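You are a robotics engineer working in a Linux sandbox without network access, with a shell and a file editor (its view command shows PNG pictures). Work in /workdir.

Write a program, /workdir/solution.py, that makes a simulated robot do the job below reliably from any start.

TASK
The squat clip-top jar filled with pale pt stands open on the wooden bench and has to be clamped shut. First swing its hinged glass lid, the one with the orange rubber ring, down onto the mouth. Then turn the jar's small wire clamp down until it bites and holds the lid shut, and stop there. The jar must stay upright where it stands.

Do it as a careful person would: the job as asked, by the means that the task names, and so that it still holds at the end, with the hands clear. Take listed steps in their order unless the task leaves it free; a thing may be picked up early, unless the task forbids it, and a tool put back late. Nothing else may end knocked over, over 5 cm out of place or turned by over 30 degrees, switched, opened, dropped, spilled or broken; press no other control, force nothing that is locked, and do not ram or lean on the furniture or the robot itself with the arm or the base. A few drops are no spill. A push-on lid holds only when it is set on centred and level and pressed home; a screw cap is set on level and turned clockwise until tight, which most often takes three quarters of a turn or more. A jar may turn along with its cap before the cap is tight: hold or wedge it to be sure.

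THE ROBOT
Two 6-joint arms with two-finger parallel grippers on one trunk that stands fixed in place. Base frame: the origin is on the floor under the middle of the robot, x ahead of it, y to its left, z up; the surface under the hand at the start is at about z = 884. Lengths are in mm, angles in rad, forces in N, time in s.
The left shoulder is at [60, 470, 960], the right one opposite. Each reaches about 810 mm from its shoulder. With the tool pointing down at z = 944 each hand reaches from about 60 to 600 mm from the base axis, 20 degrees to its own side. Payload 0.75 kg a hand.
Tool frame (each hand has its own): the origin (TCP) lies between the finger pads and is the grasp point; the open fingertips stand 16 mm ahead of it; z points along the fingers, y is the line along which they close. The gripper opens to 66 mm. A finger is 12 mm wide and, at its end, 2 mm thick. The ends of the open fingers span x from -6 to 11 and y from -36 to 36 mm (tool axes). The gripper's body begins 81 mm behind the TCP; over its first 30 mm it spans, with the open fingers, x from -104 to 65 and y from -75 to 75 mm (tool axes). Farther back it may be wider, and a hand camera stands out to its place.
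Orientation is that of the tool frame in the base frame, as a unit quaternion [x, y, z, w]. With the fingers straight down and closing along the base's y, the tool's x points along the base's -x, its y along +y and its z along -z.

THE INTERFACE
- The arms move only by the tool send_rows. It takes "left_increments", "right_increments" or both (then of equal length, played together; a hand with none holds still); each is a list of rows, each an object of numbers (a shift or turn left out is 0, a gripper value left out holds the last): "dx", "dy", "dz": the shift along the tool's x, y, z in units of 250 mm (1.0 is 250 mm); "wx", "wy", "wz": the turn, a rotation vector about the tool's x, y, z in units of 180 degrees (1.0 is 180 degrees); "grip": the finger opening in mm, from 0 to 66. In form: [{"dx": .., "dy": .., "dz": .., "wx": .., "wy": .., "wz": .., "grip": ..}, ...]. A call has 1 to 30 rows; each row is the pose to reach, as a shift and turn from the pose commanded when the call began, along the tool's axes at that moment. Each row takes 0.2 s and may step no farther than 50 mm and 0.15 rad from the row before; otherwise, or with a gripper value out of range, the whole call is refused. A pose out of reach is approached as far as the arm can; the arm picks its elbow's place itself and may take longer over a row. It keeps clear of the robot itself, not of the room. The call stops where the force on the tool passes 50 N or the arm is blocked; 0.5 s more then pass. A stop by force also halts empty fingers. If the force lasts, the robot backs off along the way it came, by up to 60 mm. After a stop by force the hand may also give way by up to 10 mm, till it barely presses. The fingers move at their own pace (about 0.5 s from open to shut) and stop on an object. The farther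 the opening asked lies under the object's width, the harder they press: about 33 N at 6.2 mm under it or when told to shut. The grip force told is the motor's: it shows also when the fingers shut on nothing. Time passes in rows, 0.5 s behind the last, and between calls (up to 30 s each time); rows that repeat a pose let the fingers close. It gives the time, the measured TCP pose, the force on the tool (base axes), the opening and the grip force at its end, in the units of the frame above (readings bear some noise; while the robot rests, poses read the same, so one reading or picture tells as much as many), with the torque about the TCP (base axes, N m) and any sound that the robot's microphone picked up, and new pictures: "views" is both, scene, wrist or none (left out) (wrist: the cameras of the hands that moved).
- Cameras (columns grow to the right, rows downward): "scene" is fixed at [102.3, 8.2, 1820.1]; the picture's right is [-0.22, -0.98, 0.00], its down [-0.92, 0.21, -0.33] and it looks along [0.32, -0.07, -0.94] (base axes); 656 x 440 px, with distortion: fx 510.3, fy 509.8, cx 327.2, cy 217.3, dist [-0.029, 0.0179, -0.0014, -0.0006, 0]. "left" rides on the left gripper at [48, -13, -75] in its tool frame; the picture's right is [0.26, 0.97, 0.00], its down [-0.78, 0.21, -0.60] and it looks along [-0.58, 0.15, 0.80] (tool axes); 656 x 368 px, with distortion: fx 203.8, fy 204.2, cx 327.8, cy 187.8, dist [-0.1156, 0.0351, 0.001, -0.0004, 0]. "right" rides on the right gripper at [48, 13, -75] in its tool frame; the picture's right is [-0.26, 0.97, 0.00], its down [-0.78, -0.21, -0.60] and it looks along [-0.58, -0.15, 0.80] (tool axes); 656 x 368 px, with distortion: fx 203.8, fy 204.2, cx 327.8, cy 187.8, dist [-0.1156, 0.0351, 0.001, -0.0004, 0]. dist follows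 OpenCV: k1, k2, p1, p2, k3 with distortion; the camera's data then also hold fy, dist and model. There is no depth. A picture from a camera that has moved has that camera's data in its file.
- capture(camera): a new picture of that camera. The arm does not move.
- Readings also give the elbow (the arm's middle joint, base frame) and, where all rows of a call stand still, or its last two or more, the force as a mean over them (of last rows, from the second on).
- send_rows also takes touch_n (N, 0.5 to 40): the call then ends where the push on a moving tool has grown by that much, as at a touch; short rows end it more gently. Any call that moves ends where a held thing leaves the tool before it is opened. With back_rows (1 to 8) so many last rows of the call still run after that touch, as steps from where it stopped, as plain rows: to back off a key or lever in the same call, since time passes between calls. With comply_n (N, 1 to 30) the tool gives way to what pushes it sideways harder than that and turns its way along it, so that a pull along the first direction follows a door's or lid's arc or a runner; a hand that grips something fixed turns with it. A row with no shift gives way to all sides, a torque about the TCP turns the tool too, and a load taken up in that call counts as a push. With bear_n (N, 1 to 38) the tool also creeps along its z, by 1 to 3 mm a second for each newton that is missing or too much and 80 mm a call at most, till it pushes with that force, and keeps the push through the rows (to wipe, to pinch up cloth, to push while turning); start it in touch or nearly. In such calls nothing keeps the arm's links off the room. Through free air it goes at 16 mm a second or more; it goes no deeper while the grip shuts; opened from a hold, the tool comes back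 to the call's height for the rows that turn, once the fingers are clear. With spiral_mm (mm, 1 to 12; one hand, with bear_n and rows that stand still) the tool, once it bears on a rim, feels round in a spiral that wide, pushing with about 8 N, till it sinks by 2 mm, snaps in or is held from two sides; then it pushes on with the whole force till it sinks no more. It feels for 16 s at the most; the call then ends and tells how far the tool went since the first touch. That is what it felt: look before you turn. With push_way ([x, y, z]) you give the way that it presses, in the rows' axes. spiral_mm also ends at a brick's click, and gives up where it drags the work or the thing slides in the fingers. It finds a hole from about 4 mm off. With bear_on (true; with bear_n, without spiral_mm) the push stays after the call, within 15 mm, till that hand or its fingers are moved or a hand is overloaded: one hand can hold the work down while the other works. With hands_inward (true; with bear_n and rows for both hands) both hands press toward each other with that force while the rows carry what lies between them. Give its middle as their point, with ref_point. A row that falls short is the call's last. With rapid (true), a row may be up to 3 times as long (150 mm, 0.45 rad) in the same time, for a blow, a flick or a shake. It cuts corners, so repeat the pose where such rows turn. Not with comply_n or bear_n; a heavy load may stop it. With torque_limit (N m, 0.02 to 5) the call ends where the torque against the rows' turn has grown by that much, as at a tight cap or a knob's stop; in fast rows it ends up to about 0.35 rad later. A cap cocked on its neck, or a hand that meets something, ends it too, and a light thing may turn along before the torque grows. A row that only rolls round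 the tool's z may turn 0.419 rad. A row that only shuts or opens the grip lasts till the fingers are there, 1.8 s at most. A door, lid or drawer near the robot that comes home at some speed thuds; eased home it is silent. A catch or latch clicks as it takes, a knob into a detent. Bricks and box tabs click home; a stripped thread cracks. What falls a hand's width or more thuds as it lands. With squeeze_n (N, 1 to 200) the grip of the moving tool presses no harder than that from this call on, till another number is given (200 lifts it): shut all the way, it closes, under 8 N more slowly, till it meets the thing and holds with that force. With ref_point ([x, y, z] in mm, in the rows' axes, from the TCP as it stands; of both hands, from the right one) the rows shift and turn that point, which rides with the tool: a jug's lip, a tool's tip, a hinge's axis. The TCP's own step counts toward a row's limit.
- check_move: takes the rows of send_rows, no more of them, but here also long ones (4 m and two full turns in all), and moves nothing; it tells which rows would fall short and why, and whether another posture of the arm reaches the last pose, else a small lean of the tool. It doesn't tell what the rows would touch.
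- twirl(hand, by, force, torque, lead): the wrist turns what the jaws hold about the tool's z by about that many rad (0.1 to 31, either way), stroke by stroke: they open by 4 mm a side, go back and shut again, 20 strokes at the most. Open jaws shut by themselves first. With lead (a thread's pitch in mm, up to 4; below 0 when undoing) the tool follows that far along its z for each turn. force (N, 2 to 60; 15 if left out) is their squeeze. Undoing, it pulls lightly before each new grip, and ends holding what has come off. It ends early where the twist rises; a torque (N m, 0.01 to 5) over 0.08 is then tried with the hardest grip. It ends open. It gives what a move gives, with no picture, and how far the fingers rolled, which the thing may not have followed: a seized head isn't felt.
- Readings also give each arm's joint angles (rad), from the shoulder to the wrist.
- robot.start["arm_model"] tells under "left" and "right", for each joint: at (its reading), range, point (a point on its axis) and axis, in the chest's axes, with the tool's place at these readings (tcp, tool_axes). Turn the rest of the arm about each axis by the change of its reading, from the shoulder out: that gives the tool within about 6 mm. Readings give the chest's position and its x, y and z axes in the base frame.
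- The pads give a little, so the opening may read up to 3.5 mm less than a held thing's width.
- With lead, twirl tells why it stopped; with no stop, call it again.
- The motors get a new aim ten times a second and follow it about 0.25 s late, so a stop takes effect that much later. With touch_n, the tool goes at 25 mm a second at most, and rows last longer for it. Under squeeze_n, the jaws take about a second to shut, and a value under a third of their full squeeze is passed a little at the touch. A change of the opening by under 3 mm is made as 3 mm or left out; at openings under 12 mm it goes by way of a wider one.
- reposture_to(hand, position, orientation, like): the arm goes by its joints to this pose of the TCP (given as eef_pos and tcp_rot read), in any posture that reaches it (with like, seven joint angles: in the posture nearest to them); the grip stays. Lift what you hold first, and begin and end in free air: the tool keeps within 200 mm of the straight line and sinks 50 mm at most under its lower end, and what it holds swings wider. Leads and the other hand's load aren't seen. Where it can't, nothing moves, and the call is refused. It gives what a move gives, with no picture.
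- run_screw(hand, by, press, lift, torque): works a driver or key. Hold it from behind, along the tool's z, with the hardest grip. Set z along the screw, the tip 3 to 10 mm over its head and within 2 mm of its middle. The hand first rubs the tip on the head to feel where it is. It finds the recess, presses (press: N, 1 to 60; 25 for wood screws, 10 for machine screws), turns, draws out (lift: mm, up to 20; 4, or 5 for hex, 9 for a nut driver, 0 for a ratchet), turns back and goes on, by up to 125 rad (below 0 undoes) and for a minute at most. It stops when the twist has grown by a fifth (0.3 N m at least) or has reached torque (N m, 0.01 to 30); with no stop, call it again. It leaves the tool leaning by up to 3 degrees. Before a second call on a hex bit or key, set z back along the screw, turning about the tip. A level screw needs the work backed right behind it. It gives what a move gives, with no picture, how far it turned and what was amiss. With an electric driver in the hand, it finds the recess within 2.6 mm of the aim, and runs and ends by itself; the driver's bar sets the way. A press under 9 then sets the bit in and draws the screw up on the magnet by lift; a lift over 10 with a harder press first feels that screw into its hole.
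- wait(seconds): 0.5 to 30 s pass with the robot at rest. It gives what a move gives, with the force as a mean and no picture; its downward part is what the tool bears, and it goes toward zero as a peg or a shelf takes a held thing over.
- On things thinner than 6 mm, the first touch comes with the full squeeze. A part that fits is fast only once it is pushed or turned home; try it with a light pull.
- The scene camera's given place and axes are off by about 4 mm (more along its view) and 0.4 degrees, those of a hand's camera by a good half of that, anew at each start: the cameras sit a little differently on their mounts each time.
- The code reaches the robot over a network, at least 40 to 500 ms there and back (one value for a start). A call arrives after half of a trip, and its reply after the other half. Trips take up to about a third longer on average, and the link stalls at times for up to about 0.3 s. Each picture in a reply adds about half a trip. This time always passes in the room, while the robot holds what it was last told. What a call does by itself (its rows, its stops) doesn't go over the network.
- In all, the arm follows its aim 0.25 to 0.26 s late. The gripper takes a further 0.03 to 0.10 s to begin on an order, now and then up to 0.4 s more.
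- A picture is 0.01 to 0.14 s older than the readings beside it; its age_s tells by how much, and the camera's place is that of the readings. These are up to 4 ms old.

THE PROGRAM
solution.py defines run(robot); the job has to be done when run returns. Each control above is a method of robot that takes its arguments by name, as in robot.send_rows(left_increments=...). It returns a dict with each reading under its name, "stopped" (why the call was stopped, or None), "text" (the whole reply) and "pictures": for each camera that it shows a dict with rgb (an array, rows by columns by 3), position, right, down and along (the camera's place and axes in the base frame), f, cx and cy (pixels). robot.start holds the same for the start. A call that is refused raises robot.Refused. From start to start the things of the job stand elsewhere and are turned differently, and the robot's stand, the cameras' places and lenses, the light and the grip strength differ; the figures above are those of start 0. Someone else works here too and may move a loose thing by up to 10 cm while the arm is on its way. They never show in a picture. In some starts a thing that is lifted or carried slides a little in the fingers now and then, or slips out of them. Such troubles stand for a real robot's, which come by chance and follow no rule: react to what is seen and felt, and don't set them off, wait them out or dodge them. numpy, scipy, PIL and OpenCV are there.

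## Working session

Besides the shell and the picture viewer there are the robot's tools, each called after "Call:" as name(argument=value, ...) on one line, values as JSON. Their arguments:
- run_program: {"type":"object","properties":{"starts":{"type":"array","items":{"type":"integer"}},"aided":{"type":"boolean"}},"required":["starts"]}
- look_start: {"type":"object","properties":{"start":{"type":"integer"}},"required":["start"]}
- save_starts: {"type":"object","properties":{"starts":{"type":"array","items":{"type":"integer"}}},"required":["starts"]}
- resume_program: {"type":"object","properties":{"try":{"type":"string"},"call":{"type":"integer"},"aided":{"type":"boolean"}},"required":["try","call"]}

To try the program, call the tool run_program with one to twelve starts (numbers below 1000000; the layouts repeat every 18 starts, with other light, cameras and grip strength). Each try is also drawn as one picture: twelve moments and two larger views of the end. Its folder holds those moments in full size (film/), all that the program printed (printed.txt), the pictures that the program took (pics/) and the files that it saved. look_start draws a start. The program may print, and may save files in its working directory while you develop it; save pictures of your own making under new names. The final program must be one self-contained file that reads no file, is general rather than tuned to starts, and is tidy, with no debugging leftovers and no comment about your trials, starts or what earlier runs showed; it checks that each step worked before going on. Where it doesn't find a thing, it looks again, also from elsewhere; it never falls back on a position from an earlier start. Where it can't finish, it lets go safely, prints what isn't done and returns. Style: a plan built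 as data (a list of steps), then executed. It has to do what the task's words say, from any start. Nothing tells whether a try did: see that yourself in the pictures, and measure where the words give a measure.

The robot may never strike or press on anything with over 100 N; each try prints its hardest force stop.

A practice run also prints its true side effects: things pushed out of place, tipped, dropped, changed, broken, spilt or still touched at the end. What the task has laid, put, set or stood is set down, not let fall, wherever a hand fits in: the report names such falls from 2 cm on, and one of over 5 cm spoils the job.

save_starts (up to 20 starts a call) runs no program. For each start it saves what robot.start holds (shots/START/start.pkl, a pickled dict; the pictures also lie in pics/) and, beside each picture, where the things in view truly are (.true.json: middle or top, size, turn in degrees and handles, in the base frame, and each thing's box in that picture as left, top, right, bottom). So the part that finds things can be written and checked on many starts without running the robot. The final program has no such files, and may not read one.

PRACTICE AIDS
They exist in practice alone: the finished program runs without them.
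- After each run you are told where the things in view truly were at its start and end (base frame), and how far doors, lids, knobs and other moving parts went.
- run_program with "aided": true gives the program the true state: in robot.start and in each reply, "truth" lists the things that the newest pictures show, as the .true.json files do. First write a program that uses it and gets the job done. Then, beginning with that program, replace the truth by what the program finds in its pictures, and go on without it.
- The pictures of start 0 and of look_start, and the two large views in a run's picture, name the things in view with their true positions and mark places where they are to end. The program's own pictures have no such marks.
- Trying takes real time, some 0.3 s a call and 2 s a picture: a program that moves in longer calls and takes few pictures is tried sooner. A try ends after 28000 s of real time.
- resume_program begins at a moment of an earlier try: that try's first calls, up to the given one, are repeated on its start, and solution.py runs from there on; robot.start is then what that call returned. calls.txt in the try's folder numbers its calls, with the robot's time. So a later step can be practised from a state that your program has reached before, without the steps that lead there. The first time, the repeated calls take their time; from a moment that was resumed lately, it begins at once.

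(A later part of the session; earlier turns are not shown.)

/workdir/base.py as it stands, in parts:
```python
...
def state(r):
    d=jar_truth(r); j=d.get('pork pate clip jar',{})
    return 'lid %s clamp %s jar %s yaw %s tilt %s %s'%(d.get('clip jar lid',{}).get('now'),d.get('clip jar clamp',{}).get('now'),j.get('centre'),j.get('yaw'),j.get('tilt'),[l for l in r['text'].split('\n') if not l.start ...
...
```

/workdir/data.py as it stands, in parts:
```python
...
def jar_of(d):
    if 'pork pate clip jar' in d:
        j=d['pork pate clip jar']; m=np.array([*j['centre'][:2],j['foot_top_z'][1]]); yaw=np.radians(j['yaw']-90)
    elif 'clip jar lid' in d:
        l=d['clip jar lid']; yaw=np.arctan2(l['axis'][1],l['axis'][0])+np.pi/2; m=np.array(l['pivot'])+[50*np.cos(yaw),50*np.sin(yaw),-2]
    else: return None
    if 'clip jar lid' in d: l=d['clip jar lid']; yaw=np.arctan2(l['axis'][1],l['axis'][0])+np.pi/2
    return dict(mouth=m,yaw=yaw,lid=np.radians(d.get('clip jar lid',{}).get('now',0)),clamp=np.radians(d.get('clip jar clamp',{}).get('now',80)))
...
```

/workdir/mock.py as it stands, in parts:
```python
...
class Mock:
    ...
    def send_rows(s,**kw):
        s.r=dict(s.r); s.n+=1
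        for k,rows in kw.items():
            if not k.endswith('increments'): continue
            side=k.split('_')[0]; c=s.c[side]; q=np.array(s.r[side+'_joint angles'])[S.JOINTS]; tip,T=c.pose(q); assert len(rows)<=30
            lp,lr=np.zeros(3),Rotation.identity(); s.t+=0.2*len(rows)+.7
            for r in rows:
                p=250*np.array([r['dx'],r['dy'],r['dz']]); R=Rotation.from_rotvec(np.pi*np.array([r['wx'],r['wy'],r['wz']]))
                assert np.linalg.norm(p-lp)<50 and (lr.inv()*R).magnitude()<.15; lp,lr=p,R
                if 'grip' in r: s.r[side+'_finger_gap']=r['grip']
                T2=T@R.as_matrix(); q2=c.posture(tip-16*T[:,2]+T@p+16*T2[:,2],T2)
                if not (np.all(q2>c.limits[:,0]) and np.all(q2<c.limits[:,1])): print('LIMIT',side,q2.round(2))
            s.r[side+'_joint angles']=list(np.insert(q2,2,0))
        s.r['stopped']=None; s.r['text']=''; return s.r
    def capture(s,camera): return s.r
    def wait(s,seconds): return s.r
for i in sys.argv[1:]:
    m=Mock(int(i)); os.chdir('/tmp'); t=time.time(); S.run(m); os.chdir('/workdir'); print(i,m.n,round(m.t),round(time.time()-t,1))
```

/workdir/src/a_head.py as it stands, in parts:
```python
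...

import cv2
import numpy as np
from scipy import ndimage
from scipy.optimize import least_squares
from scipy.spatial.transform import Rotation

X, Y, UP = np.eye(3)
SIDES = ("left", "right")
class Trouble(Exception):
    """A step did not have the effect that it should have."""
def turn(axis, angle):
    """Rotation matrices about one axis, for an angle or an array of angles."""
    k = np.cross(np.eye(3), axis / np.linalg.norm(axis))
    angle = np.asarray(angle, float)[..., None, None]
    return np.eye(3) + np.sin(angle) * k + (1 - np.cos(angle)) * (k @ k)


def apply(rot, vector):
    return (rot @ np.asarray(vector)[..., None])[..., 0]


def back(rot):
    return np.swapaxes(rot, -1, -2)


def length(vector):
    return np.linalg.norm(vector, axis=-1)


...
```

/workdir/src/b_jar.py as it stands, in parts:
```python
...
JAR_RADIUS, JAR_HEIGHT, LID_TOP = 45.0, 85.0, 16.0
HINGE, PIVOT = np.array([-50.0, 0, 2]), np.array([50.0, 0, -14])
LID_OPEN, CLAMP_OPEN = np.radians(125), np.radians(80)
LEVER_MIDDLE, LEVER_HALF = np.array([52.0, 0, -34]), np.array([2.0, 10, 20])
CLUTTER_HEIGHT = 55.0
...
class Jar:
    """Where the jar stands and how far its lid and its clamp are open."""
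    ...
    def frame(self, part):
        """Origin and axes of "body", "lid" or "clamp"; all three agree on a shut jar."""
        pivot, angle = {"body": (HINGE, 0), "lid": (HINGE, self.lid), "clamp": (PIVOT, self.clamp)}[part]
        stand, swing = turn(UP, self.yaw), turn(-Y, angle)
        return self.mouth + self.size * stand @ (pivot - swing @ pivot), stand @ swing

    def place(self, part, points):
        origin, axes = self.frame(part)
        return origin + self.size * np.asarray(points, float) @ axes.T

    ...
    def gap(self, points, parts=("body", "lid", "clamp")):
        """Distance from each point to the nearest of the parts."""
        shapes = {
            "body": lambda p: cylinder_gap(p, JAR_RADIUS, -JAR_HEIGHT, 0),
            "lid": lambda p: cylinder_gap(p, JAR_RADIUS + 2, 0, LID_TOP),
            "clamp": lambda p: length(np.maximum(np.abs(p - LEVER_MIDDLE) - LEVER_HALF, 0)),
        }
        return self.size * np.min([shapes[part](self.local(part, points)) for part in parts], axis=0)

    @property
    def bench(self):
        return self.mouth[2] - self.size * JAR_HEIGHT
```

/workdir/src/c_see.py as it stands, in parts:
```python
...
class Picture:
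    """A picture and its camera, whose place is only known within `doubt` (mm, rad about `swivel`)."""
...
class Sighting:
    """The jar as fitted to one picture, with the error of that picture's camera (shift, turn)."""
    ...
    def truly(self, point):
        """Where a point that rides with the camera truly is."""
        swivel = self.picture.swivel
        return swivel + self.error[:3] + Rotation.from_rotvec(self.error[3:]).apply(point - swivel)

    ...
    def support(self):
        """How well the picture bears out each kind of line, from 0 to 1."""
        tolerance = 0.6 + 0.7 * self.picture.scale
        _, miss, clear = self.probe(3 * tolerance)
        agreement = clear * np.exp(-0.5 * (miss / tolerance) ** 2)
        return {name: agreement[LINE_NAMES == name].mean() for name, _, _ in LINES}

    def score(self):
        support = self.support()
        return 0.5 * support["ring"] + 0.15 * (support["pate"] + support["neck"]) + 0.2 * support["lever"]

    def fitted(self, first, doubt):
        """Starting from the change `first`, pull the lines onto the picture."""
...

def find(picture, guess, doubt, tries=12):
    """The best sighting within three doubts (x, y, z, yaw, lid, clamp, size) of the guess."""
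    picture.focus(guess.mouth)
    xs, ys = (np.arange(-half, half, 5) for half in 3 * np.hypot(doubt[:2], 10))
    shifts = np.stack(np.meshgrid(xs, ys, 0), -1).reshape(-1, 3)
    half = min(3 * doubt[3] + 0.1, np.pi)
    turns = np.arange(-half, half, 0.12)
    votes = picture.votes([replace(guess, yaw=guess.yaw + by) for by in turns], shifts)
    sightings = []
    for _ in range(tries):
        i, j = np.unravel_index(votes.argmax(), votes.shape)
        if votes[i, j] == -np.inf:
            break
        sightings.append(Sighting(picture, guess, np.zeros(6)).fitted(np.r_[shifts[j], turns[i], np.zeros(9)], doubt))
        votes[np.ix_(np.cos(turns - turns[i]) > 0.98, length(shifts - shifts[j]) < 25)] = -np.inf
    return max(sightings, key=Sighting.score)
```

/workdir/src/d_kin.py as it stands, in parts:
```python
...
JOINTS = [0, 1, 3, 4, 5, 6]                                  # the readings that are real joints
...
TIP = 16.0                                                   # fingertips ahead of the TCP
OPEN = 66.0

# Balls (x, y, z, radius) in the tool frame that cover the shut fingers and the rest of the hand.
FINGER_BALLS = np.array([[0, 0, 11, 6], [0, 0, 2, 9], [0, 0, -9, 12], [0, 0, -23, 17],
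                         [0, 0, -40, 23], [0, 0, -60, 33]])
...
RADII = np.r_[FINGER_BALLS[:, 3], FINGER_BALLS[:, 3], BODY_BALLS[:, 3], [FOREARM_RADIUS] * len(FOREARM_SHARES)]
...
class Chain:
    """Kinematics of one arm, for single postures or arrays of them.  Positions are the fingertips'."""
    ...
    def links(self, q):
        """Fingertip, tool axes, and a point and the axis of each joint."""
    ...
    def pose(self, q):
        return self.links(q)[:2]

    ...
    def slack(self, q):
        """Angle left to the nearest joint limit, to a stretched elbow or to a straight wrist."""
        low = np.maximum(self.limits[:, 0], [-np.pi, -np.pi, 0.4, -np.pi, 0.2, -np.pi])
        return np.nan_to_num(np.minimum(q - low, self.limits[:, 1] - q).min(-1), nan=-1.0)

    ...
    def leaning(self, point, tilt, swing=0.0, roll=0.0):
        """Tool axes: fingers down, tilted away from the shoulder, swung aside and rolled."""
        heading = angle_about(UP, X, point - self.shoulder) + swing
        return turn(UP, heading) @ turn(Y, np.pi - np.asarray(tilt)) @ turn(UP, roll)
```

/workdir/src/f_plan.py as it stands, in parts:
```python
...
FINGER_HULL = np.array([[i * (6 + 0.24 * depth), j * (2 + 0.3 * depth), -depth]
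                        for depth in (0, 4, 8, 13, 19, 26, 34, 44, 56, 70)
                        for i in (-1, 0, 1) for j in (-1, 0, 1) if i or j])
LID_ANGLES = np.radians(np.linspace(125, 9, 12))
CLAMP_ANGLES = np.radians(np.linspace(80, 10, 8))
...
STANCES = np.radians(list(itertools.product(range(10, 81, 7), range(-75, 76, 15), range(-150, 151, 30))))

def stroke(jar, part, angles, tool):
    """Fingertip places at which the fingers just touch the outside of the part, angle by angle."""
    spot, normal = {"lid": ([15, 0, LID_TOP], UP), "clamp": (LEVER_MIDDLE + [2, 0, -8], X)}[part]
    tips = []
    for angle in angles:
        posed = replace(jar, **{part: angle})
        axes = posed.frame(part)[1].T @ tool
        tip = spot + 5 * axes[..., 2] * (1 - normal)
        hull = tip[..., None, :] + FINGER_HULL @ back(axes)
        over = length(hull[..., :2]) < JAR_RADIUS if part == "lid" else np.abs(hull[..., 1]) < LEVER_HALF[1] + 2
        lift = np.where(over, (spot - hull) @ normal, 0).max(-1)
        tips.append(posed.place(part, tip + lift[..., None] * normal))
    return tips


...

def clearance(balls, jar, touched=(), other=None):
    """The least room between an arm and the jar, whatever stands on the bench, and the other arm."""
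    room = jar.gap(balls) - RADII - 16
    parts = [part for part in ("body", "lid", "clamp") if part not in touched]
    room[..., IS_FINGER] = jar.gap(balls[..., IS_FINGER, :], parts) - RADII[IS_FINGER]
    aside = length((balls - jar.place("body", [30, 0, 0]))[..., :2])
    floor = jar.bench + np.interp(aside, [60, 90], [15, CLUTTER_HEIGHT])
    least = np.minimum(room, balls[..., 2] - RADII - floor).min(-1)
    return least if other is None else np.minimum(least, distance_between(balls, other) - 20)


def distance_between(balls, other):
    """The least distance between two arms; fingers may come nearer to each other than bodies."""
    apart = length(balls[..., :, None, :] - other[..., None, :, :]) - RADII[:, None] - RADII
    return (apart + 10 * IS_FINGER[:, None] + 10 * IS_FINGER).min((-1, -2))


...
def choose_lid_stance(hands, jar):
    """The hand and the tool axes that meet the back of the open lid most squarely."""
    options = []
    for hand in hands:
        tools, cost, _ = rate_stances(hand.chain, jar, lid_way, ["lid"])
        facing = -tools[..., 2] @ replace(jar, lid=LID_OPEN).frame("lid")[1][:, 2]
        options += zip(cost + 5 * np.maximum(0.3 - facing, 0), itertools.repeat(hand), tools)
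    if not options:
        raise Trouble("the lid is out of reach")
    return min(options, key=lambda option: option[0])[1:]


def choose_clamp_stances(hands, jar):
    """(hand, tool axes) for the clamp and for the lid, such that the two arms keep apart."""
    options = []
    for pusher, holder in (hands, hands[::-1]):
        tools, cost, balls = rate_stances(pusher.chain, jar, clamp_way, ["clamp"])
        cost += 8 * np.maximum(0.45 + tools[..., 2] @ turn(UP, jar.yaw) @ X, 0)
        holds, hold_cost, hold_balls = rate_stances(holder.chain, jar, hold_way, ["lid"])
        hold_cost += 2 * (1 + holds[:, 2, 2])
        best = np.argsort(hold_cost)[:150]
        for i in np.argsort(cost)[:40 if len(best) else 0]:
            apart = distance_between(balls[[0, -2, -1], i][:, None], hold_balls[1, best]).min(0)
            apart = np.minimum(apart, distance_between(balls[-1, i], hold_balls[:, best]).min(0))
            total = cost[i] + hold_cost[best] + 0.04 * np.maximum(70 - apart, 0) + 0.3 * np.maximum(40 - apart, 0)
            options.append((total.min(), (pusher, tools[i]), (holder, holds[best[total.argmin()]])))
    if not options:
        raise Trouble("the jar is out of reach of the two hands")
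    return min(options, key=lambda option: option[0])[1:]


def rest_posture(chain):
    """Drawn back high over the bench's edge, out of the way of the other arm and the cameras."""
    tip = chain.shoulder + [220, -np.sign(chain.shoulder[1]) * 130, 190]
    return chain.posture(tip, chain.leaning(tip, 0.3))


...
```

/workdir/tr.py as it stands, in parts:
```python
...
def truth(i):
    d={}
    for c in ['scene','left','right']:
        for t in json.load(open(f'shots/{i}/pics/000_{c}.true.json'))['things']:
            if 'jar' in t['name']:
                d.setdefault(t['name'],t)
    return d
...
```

```bash
cd /workdir && cat > src/e_hand.py <<'EOF'
# How far a command has to lie from each joint to move it down or up, before anything is learnt.
JOINT_LAG = np.array([[-3, -17, -13, -4, -6, -4], [3, 15, 3, 4, 2, 4]]) / 1000
JOINT_STIFFNESS = np.array([300, 250, 415, 100, 250, 100]) * 1000


class Hand:
    """One arm: turns postures and forces into commands that make up for its soft, dragging joints."""

    def __init__(self, start, side):
        self.side, self.chain = side, Chain(start, side)
        self.read(start)
        self.relax()
        self.offset = np.zeros(3)                            # true minus read place of the fingertips
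        self.stance = None                                   # tool axes for the work at hand
        self.way_out = None                                  # shift that frees the fingers from the jar

    def read(self, reply):
        self.q = np.array(reply[f"{self.side}_joint angles"])[JOINTS]
        self.opening = reply[f"{self.side}_finger_gap"]
        self.tip, self.tool = self.chain.pose(self.q)

    def relax(self):
        """Take it that the arm is commanded to where it is, as at the start and after a stop."""
        self.aim = self.sent = self.q
        self.lag, self.heading, self.push = JOINT_LAG.copy(), np.zeros(6), np.zeros(3)

    def balls(self):
        return self.chain.balls(self.q, self.opening)

    def miss(self):
        return self.tip - self.chain.pose(self.aim)[0]

    def posture(self, tip, tool):
        """The posture, or postures, that truly bring the fingertips there."""
        q = self.chain.posture(tip - self.offset, tool)
        if np.min(self.chain.slack(q)) < -0.05:
            raise Trouble(f"the {self.side} hand cannot reach its place")
        return q

    def divide(self, postures, step, twist):
        """The same way in pieces of at most that length and that turn, without its first posture."""
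        pieces = []
        for a, b in zip(postures, postures[1:]):
            tips, tools = self.chain.pose(np.linspace(a, b, 9))
            turns = Rotation.from_matrix(back(tools[:-1]) @ tools[1:]).magnitude()
            count = 8 * max(length(np.diff(tips, axis=0)).max() / step, turns.max() / twist)
            pieces += list(np.linspace(a, b, int(count) + 2)[1:])
        return pieces

    def commands(self, way, push=(0, 0, 0)):
        """Commands that lead along the way while the fingertips' force changes to `push`."""
        commands = []
        for q, force in zip(way, np.linspace(self.push, push, len(way) + 1)[1:]):
            self.heading = np.clip(self.heading + (q - self.aim) / 0.0015, -1, 1)
            lag = self.lag[0] + (self.lag[1] - self.lag[0]) * (1 + self.heading) / 2
            tip, _, points, axes = self.chain.links(q)
            commands.append(q + lag + np.cross(axes, tip - points) @ force / JOINT_STIFFNESS)
            self.aim, self.push = q, force
        return self.divide([self.sent, *commands, commands[-1]], 44.0, 0.14)

    def rows(self, commands):
        tips, tools = self.chain.pose(np.array([self.sent, *commands]))
        centres = tips - TIP * tools[..., 2]
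        shifts = (centres[1:] - centres[0]) @ tools[0] / 250
        turns = Rotation.from_matrix(tools[0].T @ tools[1:]).as_rotvec() / np.pi
        self.sent = commands[-1]
        return [dict(zip(("dx", "dy", "dz", "wx", "wy", "wz"), row)) for row in np.hstack([shifts, turns]).tolist()]

    def learn(self):
        """After a move through free air: correct the lag of each joint for the way it went."""
        went = np.array([self.heading < -0.9, self.heading > 0.9])
        self.lag += 0.6 * went * np.clip(self.aim - self.q, -0.025, 0.025)


EOF
python3 - <<'EOF'
s=open('src/b_jar.py').read()
s=s.replace("np.array([52.0, 0, -34]), np.array([2.0, 10, 20])","np.array([52.0, 0, -33.5]), np.array([2.0, 10, 19.5])")
open('src/b_jar.py','w').write(s)
s=open('src/f_plan.py').read()
a=s.index('def stroke(');b=s.index('def clearance(')
s=s[:a]+'''def touch(jar, part, spot, tool):
    """The fingertip place at which the fingers just touch the outside of the lid or the lever."""
    normal = UP if part == "lid" else X
    axes = jar.frame(part)[1].T @ tool
    tip = spot + 4 * axes[..., 2] * (1 - normal)
    hull = tip[..., None, :] + FINGER_HULL @ back(axes)
    over = length(hull[..., :2]) < JAR_RADIUS if part == "lid" else np.abs(hull[..., 1]) < LEVER_HALF[1] + 2
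    lift = np.where(over, (spot - hull) @ normal, 0).max(-1)
    return jar.place(part, tip + lift[..., None] * normal)


def lid_way(jar, tool):
    """From behind the open lid over the hinge down to the mouth."""
    tips = [touch(replace(jar, lid=angle), "lid", [15, 0, LID_TOP], tool) for angle in LID_ANGLES]
    return np.array([tips[0] - 32 * jar.front - 8 * UP, *tips])


def clamp_way(jar, tool):
    """From above the lever down to where it begins to bite, ending near its free end."""
    tips = [touch(replace(jar, clamp=angle), "clamp", PIVOT + [4, 0, -arm], tool)
            for angle, arm in zip(CLAMP_ANGLES, np.linspace(27, 32.5, len(CLAMP_ANGLES)))]
    return np.array([tips[0] + 5 * jar.front + 25 * UP, *tips])


def hold_way(jar, tool):
    """From above the shut lid down onto it, a little towards the hinge."""
    tip = touch(replace(jar, lid=0), "lid", [-8, 0, LID_TOP], tool)
    return np.array([tip + 35 * UP, tip])


def view_point(jar, tool, distance=200):
    """The fingertip place from which the hand's camera sees the jar between the open fingers."""
    focus = jar.place("body", [-25, 0, 20] if jar.is_open else [22, 0, -8])
    return focus - apply(tool, CAMERA + (distance + 35 * jar.is_open) * GAZE)


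'''+s[b:]
s=s.replace('tools[..., 2] @ turn(UP, jar.yaw) @ X','tools[..., 2] @ jar.front')
a=s.index('def rest_posture(')
s=s[:a]+'''def sight_gap(eye, jar, balls):
    """How far the balls of an arm keep from the line of sight to the jar."""
    line = (eye - jar.mouth)[..., None, :]
    share = np.clip(np.sum((balls - jar.mouth) * line, -1) / np.sum(line * line, -1), 0, 1)
    return (length(balls - jar.mouth - share[..., None] * line) - RADII).min(-1)


def watch_posture(chain, jar, others, eye):
    """A posture from which to watch the jar, high above it and clear of the other arm and camera."""
    tools = chain.leaning(jar.mouth, *STANCES.T)
    tips = view_point(jar, tools, 270)
    q, cameras = chain.posture(tips, tools), tips + apply(tools, CAMERA)
    able = chain.slack(q) > 0.1
    if not able.any():
        return rest_posture(chain)
    q, cameras, (_, swing, roll) = q[able], cameras[able], STANCES[able].T
    balls, sight = chain.balls(q, OPEN), (cameras - jar.mouth) / length(cameras - jar.mouth)[:, None]
    wishes = [(130, (balls[..., 2] - RADII).min(-1) - jar.mouth[2], 0.3),
              (80, np.min([distance_between(balls, other) for other in others], 0), 0.3),
              (0, jar.mouth[0] + 40 - (balls[..., 0] + RADII).max(-1), 0.05),
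              (70, sight_gap(cameras, jar, others[0]), 0.03),
              (90, sight_gap(eye, jar, balls), 0.01),
              (0.4, sight @ -jar.frame("lid")[1][:, 2] if jar.is_open else 1, 6),
              (0.3, chain.slack(q), 10)]
    cost = sum(weight * np.maximum(wanted - value, 0) for wanted, value, weight in wishes)
    return q[np.argmin(cost + 0.6 * swing ** 2 + 0.3 * np.abs(roll))]


'''+s[a:]
s=s.replace('''    return min(options, key=lambda option: option[0])[1:]

''' ,'''    return min(options, key=lambda option: option[0])[1:]

''')
open('src/f_plan.py','w').write(s.rstrip()+'\n\n\n')
s=open('src/b_jar.py').read()
s=s.replace('''    @property
    def bench(''','''    @property
    def front(self):
        return turn(UP, self.yaw) @ X

    @property
    def is_open(self):
        return self.lid > 0.3

    @property
    def bench(''')
open('src/b_jar.py','w').write(s)
s=open('src/d_kin.py').read()
s=s.replace('''OPEN = 66.0
''','''OPEN = 66.0
CAMERA = np.array([48, 0, -75 - TIP])                        # a hand's camera, from the fingertips
GAZE = np.array([-0.2, 0, 0.98])                             # where the open fingers leave it a free view
''')
open('src/d_kin.py','w').write(s.rstrip()+'\n\n\n')
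EOF
cat > src/g_job.py <<'EOF'
# ---------------------------------------------------------------------------- the robot at work

PLAIN, FAINT = 0.56, 0.46                                    # scores of a sure and of a usable sighting
# Doubts about the jar: x, y, z, yaw, lid, clamp, size.
ANYWHERE = np.array([85, 125, 10, 9, 0.12, 0.2, 0.015])
NEARBY = np.array([15, 15, 4, 0.06, 0.05, 0.15, 0.003])
KNOWN = np.array([4, 4, 4, 0.02, 0.05, 0.15, 0.003])
WORK_AREA = Jar(np.array([460, 0, 884 + JAR_HEIGHT]), 0.0)   # middle of what both hands reach on the bench


class Job:
    """The robot, what it has learnt about the jar, and what it has done so far."""

    def __init__(self, robot):
        self.robot = robot
        self.hands = [Hand(robot.start, side) for side in SIDES]
        self.eye = np.array(robot.start["pictures"]["scene"]["position"])
        self.jar = self.worker = None
        self.clicked, self.presses = False, 0

    def other(self, hand):
        return self.hands[1 - self.hands.index(hand)]

    @property
    def helper(self):
        return self.other(self.worker)

    def listen(self, reply):
        self.clicked |= any(line.startswith("heard") and "click" in line for line in reply["text"].splitlines())
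        return reply

    def drive(self, commands, **fingers):
        """Play the commands of one hand, or of both together."""
        for first in range(0, max(map(len, commands.values())), 30):
            rows = {f"{hand.side}_increments": [dict(row, **fingers) for row in hand.rows(own[first:first + 30])]
                    for hand, own in commands.items() if own[first:]}
            reply = self.listen(self.robot.send_rows(**rows))
            for hand in self.hands:
                hand.read(reply)
            if reply["stopped"] or any(np.abs(hand.q - hand.sent).max() > 0.2 for hand in commands):
                for hand in self.hands:
                    hand.relax()
                raise Trouble(f"an arm was held up ({reply['stopped'] or 'it fell short'})")

    def move(self, hand, postures, step=22.0, free=True):
        """Go through the postures, `step` mm a row."""
        self.drive({hand: hand.commands(hand.divide([hand.aim, *postures], step, 0.11))})
        if free:
            hand.learn()

    def travel(self, hand, goal):
        """Go round the jar and the other arm, which first makes room if it has to and may."""
        other, jar = self.other(hand), self.jar or WORK_AREA
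        lacking, way = route(hand, goal, jar, other)
        if lacking > 8 and other.way_out is None:
            self.move(other, route(other, rest_posture(other.chain), jar, hand)[1])
            way = route(hand, goal, jar, other)[1]
        self.move(hand, way)

    def grip(self, hand, opening):
        for _ in range(3):
            if abs(hand.opening - opening) < 5:
                return
            self.drive({hand: [hand.sent] * 4}, grip=opening)
        raise Trouble(f"the {hand.side} fingers do not follow")

    def limber(self, hands):
        """Rock the joints a little in free air, to learn how much they drag in this posture."""
        homes = {hand: hand.aim for hand in hands}
        for by in (0.015, -0.015, 0.02, 0):
            self.drive({hand: hand.commands(np.linspace(hand.aim, home + by * np.array([1, -1, 1, 1, -1, 1]), 4)[1:])
                        for hand, home in homes.items()})
            for hand in hands:
                hand.learn()

    def picture(self, hand=None):
        """A new picture of that hand's camera or else of the fixed one."""
        name = hand.side if hand else "scene"
        data = self.listen(self.robot.capture(camera=name))["pictures"][name]
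        return Picture(data, (5, 0.04), hand.tip - 80 * hand.tool[:, 2]) if hand else Picture(data)

    def look(self, hand, **state):
        """Update the jar, expected in that state, and the hand's offset; the scores of the two cameras."""
        jar, doubt = replace(self.jar, **state), NEARBY
        far = find(self.picture(), [jar], doubt, 4)
        if far.score > PLAIN:
            jar, doubt = replace(far.jar, clamp=jar.clamp), KNOWN
            self.jar = jar
        near = find(self.picture(hand), [jar], doubt, 5)
        if near.score > FAINT:
            self.jar, hand.offset = near.jar, near.truly(hand.tip) - hand.tip
        return far.score, near.score

    def sees(self, hand, **state):
        """Whether the jar shows in that state where it was."""
        before = self.jar
        far, near = self.look(hand, **state)
        stayed = length(self.jar.mouth - before.mouth) < 20 and self.jar.front @ before.front > 0.98
        return stayed and (far > PLAIN or near > FAINT)


# ---------------------------------------------------------------------------- the steps

def search(picture, last):
    """The best sighting in any state of lid and clamp: near the jar's last place or else anywhere."""
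    def states(jar):
        return [replace(jar, lid=lid, clamp=clamp)
                for lid, clamp in np.radians([(125, 80), (102, 60), (0, 80), (0, 42), (0, 5)])]

    near = last and find(picture, states(last), NEARBY * [1, 1, 1, 2, 1, 1, 1], 3)
    return near if near and near.score > PLAIN + 0.06 else find(picture, states(WORK_AREA), ANYWHERE, 8)


def find_jar(job):
    """Look with the fixed camera and, while that leaves doubt, with the hands from several places."""
    best = search(job.picture(), job.jar)
    for shift in (None, None, [0, -130, 0], [0, 130, 0], [100, -60, 0], [-60, 60, 0]):
        if best.score > PLAIN + 0.06:
            break
        spot = best.jar if shift is None else replace(WORK_AREA, mouth=WORK_AREA.mouth + shift)
        job.worker = job.helper if job.worker else min(job.hands, key=lambda hand: length(hand.tip - spot.mouth))
        job.travel(job.helper, rest_posture(job.helper.chain))
        job.travel(job.worker, watch_posture(job.worker.chain, spot, [job.helper.balls()], job.eye))
        job.grip(job.worker, OPEN)
        best = max((search(job.picture(hand), job.jar) for hand in (job.worker, None)), key=lambda seen: seen.score)
    job.jar = best.jar if best.score > FAINT else None


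def reach_behind_lid(job):
    job.worker, job.worker.stance = choose_lid_stance(job.hands, job.jar)
    hand, watcher = job.worker, job.helper
    hand.offset = np.zeros(3)
    ready = hand.posture(view_point(job.jar, hand.stance), hand.stance)
    way = hand.posture(lid_way(job.jar, hand.stance), hand.stance)
    job.travel(watcher, watch_posture(watcher.chain, job.jar, hand.chain.balls(np.array([*way[::3], ready])), job.eye))
    job.grip(watcher, OPEN)
    job.grip(hand, 0)
    job.travel(hand, ready)
    job.limber([hand])
    if not job.sees(watcher):
        raise Trouble("the jar is no longer where it was")
    job.travel(hand, hand.posture(lid_way(job.jar, hand.stance)[0], hand.stance))


def swing_lid(job):
    hand = job.worker
    hand.way_out = 30 * UP - 10 * hand.stance[:, 2]
    job.move(hand, hand.posture(lid_way(job.jar, hand.stance), hand.stance), step=6)
    back_off(job, hand)
    job.jar = replace(job.jar, lid=0)
    job.travel(hand, hand.posture(view_point(job.jar, hand.stance), hand.stance))


def face_jar(job):
    """Bring both hands to where they see the jar, already turned as they will work."""
    first = job.worker or job.hands[0]
    (job.worker, job.worker.stance), (_, job.helper.stance) = choose_clamp_stances(job.hands, job.jar)
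    for hand in (first, job.other(first), first):
        hand.offset = np.zeros(3)
        goal = hand.posture(view_point(job.jar, hand.stance), hand.stance)
        if np.abs(goal - hand.aim).max() > 0.01:
            job.travel(hand, goal)
        job.grip(hand, OPEN)
    job.limber(job.hands)


def reach_over_lid(job):
    hand = job.helper
    job.grip(hand, 0)
    job.travel(hand, hand.posture(hold_way(job.jar, hand.stance)[0], hand.stance))


def hold_lid(job):
    """Come down on the lid and lean on it from wherever it stops the fingers."""
    hand = job.helper
    hand.way_out = 35 * UP
    job.move(hand, [hand.posture(hand.tip - hand.miss() + hand.offset - hand.way_out, hand.stance)], 4, free=False)
    job.drive({hand: hand.commands([hand.aim] * 6, -14 * UP)})
    if hand.miss()[2] < -14:
        raise Trouble("the fingers did not meet the lid")
    hand.aim = hand.q
    job.drive({hand: hand.commands([hand.aim] * 3, -18 * UP)})


def lower_clamp(job):
    hand = job.worker
    if job.look(hand)[1] < FAINT:
        raise Trouble("the hand's camera does not show the clamp")
    way = hand.posture(clamp_way(job.jar, hand.stance) + (0, 4, -4)[job.presses % 3] * UP, hand.stance)
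    job.grip(hand, 0)
    job.travel(hand, way[0])
    hand.way_out, job.clicked = 20 * job.jar.front - 15 * hand.stance[:, 2], False
    for piece in (way[1:3], way[3:6], way[6:8], way[8:]):
        job.move(hand, piece, 3, free=len(piece) > 1)


def press_clamp(job):
    """Push the lever harder and harder until it clicks, while the other hand holds against that."""
    hand, holder, front = job.worker, job.helper, job.jar.front
    start = hand.tip - hand.miss() + hand.offset
    job.presses += 1
    for force in (5, 8, 13, 19, 25, 31, 37, 43):
        advance = (start - hand.tip - hand.offset) @ front + 2
        if job.clicked or advance > 30:
            break
        # Turning along with the lever leaves the work to the wrist, whose joints drag least.
        tool = turn(np.cross(UP, front), 0.003 * max(force - 8, 0)) @ hand.stance
        against = 0.5 * force + 0.6 * np.clip(-holder.miss() @ front, -5, 15)
        job.drive({hand: hand.commands(np.linspace(hand.aim, hand.posture(start - advance * front, tool), 5)[1:],
                                       -force * front),
                   holder: holder.commands([holder.aim] * 4, against * front - min(16 + 0.5 * force, 31) * UP)})


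def back_off(job, hand):
    if hand.way_out is not None:
        tip, tool = hand.chain.pose(hand.aim)
        goal, hand.way_out = hand.chain.posture(tip + hand.way_out, hand.stance), None
        if hand.chain.slack(goal) > -0.05:
            job.move(hand, [goal], 5)


def let_go(job):
    """Take the force off both hands together, then free the working hand before the holding one."""
    if any(hand.push.any() for hand in job.hands):
        job.drive({hand: hand.commands([hand.aim] * 6, hand.push * UP / 2) for hand in job.hands})
    for hand in (job.worker, job.helper) if job.worker else ():
        if hand.push.any():
            job.drive({hand: hand.commands([hand.aim] * 5)})
        back_off(job, hand)


def stand_back(job):
    let_go(job)
    job.jar = replace(job.jar, clamp=0)
    job.travel(job.helper, rest_posture(job.helper.chain))
    job.travel(job.worker, job.worker.posture(view_point(job.jar, job.worker.stance), job.worker.stance))
    job.grip(job.worker, OPEN)


def withdraw(job):
    let_go(job)
    for hand in sorted(job.hands, key=lambda hand: -hand.tip[2]):
        if np.abs(rest_posture(hand.chain) - hand.aim).max() > 0.05:
            job.travel(hand, rest_posture(hand.chain))


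def lid_open(job):
    return job.jar.is_open


def unclamped(job):
    return not job.clicked or job.jar.clamp > 0.4


@dataclass(frozen=True)
class Step:
    aim: str
    do: callable
    worked: callable
    needed: callable = lambda job: True


PLAN = [
    Step("find the jar", find_jar, lambda job: job.jar is not None),
    Step("reach behind the lid", reach_behind_lid, lambda job: job.sees(job.helper), lid_open),
    Step("swing the lid shut", swing_lid, lambda job: job.sees(job.helper) and not job.jar.is_open, lid_open),
    Step("face the jar with both hands", face_jar, lambda job: job.look(job.helper)[1] > FAINT, unclamped),
    Step("reach over the lid", reach_over_lid, lambda job: job.sees(job.worker), unclamped),
    Step("hold the lid down", hold_lid, lambda job: job.helper.miss()[2] > -5, unclamped),
    Step("turn the clamp down", lower_clamp, lambda job: length(job.worker.miss()) < 15, unclamped),
    Step("press the clamp until it bites", press_clamp, lambda job: job.clicked, unclamped),
    Step("see that the clamp stays down", stand_back,
         lambda job: max(job.look(job.worker)) > FAINT and not unclamped(job), unclamped),
    Step("take the hands away", withdraw, lambda job: all(job.jar.gap(hand.tip) > 50 for hand in job.hands)),
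]
ROUNDS = 5


def carry_out(job, plan):
    """Run the steps that are still needed; what went wrong, or None."""
    for step in plan:
        try:
            if step.needed(job):
                step.do(job)
                if not step.worked(job):
                    raise Trouble("its check failed")
        except (Trouble, job.robot.Refused) as trouble:
            return f"could not {step.aim}: {trouble}"
    return None


def run(robot):
    job = Job(robot)
    for _ in range(ROUNDS):
        failure = carry_out(job, PLAN)
        if failure is None:
            print("Done: the lid is shut and the clamp has clicked home.")
            return
        print(f"Letting go, {failure}.")
        any(carry_out(job, [Step("let go", withdraw, bool)]) is None for _ in range(3))
    print(f"Not done: {failure}.")
EOF
python3 - <<'EOF'
s=open('/workdir/src/c_see.py').read()
s=s.replace('''    def score(self):
''','''    @cached_property
    def score(self):
''')
a=s.index('def find(')
s=s[:a]+'''def find(picture, guesses, doubt, tries):
    """The best sighting within three doubts (x, y, z, yaw, lid, clamp, size) of any of the guesses."""
    picture.focus(guesses[0].mouth)
    xs, ys = (np.arange(-half, half, 5) for half in 3 * np.hypot(doubt[:2], 10))
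    shifts = np.stack(np.meshgrid(xs, ys, 0), -1).reshape(-1, 3)
    half = min(3 * doubt[3] + 0.1, np.pi)
    turns = np.arange(-half, half, 0.12)
    sightings = []
    for guess in guesses:
        votes = picture.votes([replace(guess, yaw=guess.yaw + by) for by in turns], shifts)
        for _ in range(tries):
            i, j = np.unravel_index(votes.argmax(), votes.shape)
            first = np.r_[shifts[j], turns[i], np.zeros(9)]
            sightings.append(Sighting(picture, guess, np.zeros(6)).fitted(first, doubt))
            votes[np.ix_(np.cos(turns - turns[i]) > 0.98, length(shifts - shifts[j]) < 25)] = -np.inf
    return max(sightings, key=lambda sighting: sighting.score)


'''
open('/workdir/src/c_see.py','w').write(s)
s=open('/workdir/src/a_head.py').read()
s=s.replace("from scipy.optimize import least_squares\n","").replace("replace\n\nimport cv2","replace\nfrom functools import cached_property\n\nimport cv2")
open('/workdir/src/a_head.py','w').write(s)
EOF
cat > dbg.py <<'EOF'


import pickle as _pk
LOG=[];TXT=[]
def say(*a): TXT.append(' '.join(map(str,a)))
def tdict(r): return {t['name']:t for t in r.get('truth',[]) if 'jar' in t['name']}
def tstate(r):
    d=tdict(r); j=d.get('pork pate clip jar',{})
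    return 'lid %s clamp %s jar %s yaw %s tilt %s %s'%(d.get('clip jar lid',{}).get('now'),d.get('clip jar clamp',{}).get('now'),j.get('centre'),j.get('yaw'),j.get('tilt'),[l for l in r['text'].split('\n') if not l.startswith(('left_','right_','chest','t:','left joints','right joints'))])
class Spy:
    def __init__(s,robot): s.r=robot; s.start=robot.start; s.Refused=robot.Refused; s.last=robot.start; s.state=robot.start; s.tag=''; s.job=None; s.n=0
    def send_rows(s,**kw):
        r=s.r.send_rows(**kw); s.last=s.state=r; s.n+=1; job=s.job; W=turn(UP,job.jar.yaw) if job.jar else np.eye(3); t=''
        for h in job.hands:
            if h.side+'_increments' in kw:
                h.read(r); f=lambda v:str((v@W).round().astype(int).tolist()).replace(' ','')
                t+=' %s%d tip%s miss%s f%s'%(h.side[0],len(kw[h.side+'_increments']),f(h.tip+h.offset-(job.jar.mouth if job.jar else 0)),f(h.miss()),f(np.array(r[h.side+'_ft_force'])))+(' push'+f(h.push) if h.push.any() else '')
        STATES.append((s.tag,{k:v for k,v in r.items() if k.startswith(('left','right'))},tdict(r),job.jar and vars(job.jar),[h.offset for h in job.hands],job.worker and job.worker.side))
        say('  ',s.n,t,'|',tstate(r).replace('.0','')); return r
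    def capture(s,**kw):
        r=s.r.capture(**kw); s.last=r; c=kw['camera']; s.n+=1
        LOG.append(dict(tag=s.tag,camera=c,pic=r['pictures'][c],truth=tdict(r),state={k:v for k,v in s.state.items() if k.startswith(('left','right'))})); return r
STATES=[]
_run,_find,_Job=run,find,Job
def find(picture,guesses,doubt,tries):
    s=_find(picture,guesses,doubt,tries); j=s.jar
    LOG[-1].update(guess=vars(guesses[0]),doubt=doubt,found=vars(j),error=s.error,score=s.score)
    say('   see',LOG[-1]['camera'],'%.2f'%s.score,' '.join('%.2f'%v for v in s.support().values()),j.mouth.round(),'yaw %.0f lid %.0f clamp %.0f size %.3f'%((np.degrees(j.yaw)+270)%360-180,np.degrees(j.lid),np.degrees(j.clamp),j.size),s.error[:3].round(),np.degrees(s.error[3:]).round(1)); return s
class Job(_Job):
    def __init__(s,robot): super().__init__(robot); robot.job=s
def _tagged(f):
    def g(job): job.robot.tag=f.__name__; say(f.__name__); f(job)
    return g
PLAN=[replace(s,do=_tagged(s.do)) for s in PLAN]
_route=route
def route(hand,*a):
    r=_route(hand,*a); say('   route',hand.side,round(r[0],1),len(r[1])); return r
def run(robot):
    try: _run(Spy(robot))
    finally:
        _pk.dump(dict(start={k:v for k,v in robot.start.items() if k!='pictures'},log=LOG,states=STATES),open('log.pkl','wb')); open('log.txt','w').write('\n'.join(TXT)+'\n')
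EOF
python3 - <<'EOF'
s=open('/workdir/mock.py').read()
s=s.replace("for i in sys.argv[1:]:\n    m=Mock(int(i));","""from data import jar_of
from types import SimpleNamespace as NS
def fake(picture,guesses,doubt,tries):
    g=guesses[0]; return NS(score=.8,jar=S.replace(g,mouth=J['mouth'],yaw=J['yaw']),truly=lambda p:p)
S.find=fake
_cmd=S.Hand.commands
def cmd(h,way,push=(0,0,0)):
    c=_cmd(h,way,np.array(push)*1e-3)
    if np.linalg.norm(np.array(push)[:2])>42: m.click=True
    return c
S.Hand.commands=cmd; S.JOINT_LAG*=0
for i in sys.argv[1:]:
    J=jar_of(truth(int(i)))
    m=Mock(int(i)); m.click=False;""").replace("s.r['text']=''","s.r['text']='heard: click' if s.click else ''").replace("round(time.time()-t,1))","round(time.time()-t,1),[l.split()[1][0]+l.split()[2] for l in S.TXT if 'route' in l]); S.TXT.clear()")
open('/workdir/mock.py','w').write(s)
EOF
cat src/[a-g]_*.py dbg.py > solution.py; python3 mock.py $(seq 0 17) 2>&1 | grep -v '^Done' | awk '/LIMIT/{n++; l=$0; next} {print $0, n, l; n=0; l=""}' | tr -d "'"
```

```text
0 46 125 4.2 [l-54.8, r0.0, r0.4, r0.0, r0.0, l-24.2, r-11.5, l-1.8, r-11.0, l0.0, l-48.2]  
1 48 138 4.0 [r0.0, l-6.0, l0.0, l0.0, l0.0, r-35.2, l-11.8, r-0.3, l-11.7, r0.0, r-35.2] 0 
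2 48 135 4.1 [l-38.2, r0.0, r1.2, r0.0, r0.0, l-32.1, r-11.9, l-0.5, r-11.7, l0.0, l-32.1] 0 
3 47 130 4.1 [l-127.6, r-29.8, r0.0, r0.0, r0.0, l-20.5, r-11.5, l-1.9, r-11.9, l0.0, l-49.4] 0 
4 47 136 4.0 [r-31.5, l0.0, l1.4, l0.0, l0.0, r-29.7, r-11.7, l-0.7, r-11.5, l0.0, l-43.4] 0 
5 47 130 3.4 [l-98.2, r0.0, r0.0, r0.0, r0.0, l-44.1, r-11.4, l-1.7, r-11.1, l0.0, l-49.7] 0 
6 47 128 4.0 [l-56.7, r0.0, r0.0, r0.0, r0.0, l-46.7, r-11.6, l-0.9, r-11.6, l0.0, l-46.7] 0 
7 47 135 4.1 [l-6.7, r0.0, r1.0, r0.0, r0.0, l-28.6, l-11.9, r-0.6, l-11.7, r0.0, r-38.1] 0 
8 46 130 3.0 [r-4.7, l-48.9, l-4.3, l-24.7, l-21.5, r0.0, r0.0, l-0.2, r-8.8, l0.0, l-31.2] 0 
9 49 142 4.3 [r-118.6, l0.0, l0.1, l0.0, l0.0, r-32.1, r-11.7, l-0.6, r-11.4, l0.0, l-41.5] 0 
10 48 135 4.1 [l0.0, r0.0, r1.5, r0.0, r0.0, l-28.1, l-10.8, r-0.7, l-11.4, r0.0, r-42.9] 0 
11 47 127 4.2 [l0.0, r0.0, r0.0, r0.0, r0.0, l-44.9, r-11.6, l-0.8, r-12.6, l0.0, l-44.9] 0 
12 48 143 4.1 [l-133.1, r1.0, r0.5, r0.0, r0.0, l-21.0, l-11.9, r-1.9, l-11.8, r0.0, r-37.0] 0 
13 48 140 4.1 [r-94.7, l-21.2, l0.0, l0.0, l0.0, r-47.6, l-11.6, r-0.8, l-11.3, r0.0, r-47.6] 0 
14 46 130 4.2 [r-119.9, l0.0, l0.0, l0.0, l0.0, r-44.9, l-11.4, r-1.5, l-11.4, r0.0, r-48.5] 0 
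15 47 126 4.0 [l-14.9, r-29.1, r0.0, r0.0, r0.0, l-41.3, r-11.7, l-1.7, r-11.5, l0.0, l-45.9] 0 
16 47 134 4.2 [r-29.1, l0.0, l1.2, l0.0, l0.0, r-35.7, r-11.5, l-0.7, r-11.4, l0.0, l-44.2] 0 
17 48 140 3.2 [l-134.2, r0.0, r1.1, r0.0, r0.0, l-43.6, r-11.8, l-0.7, r-11.3, l0.0, l-43.6] 0 
```

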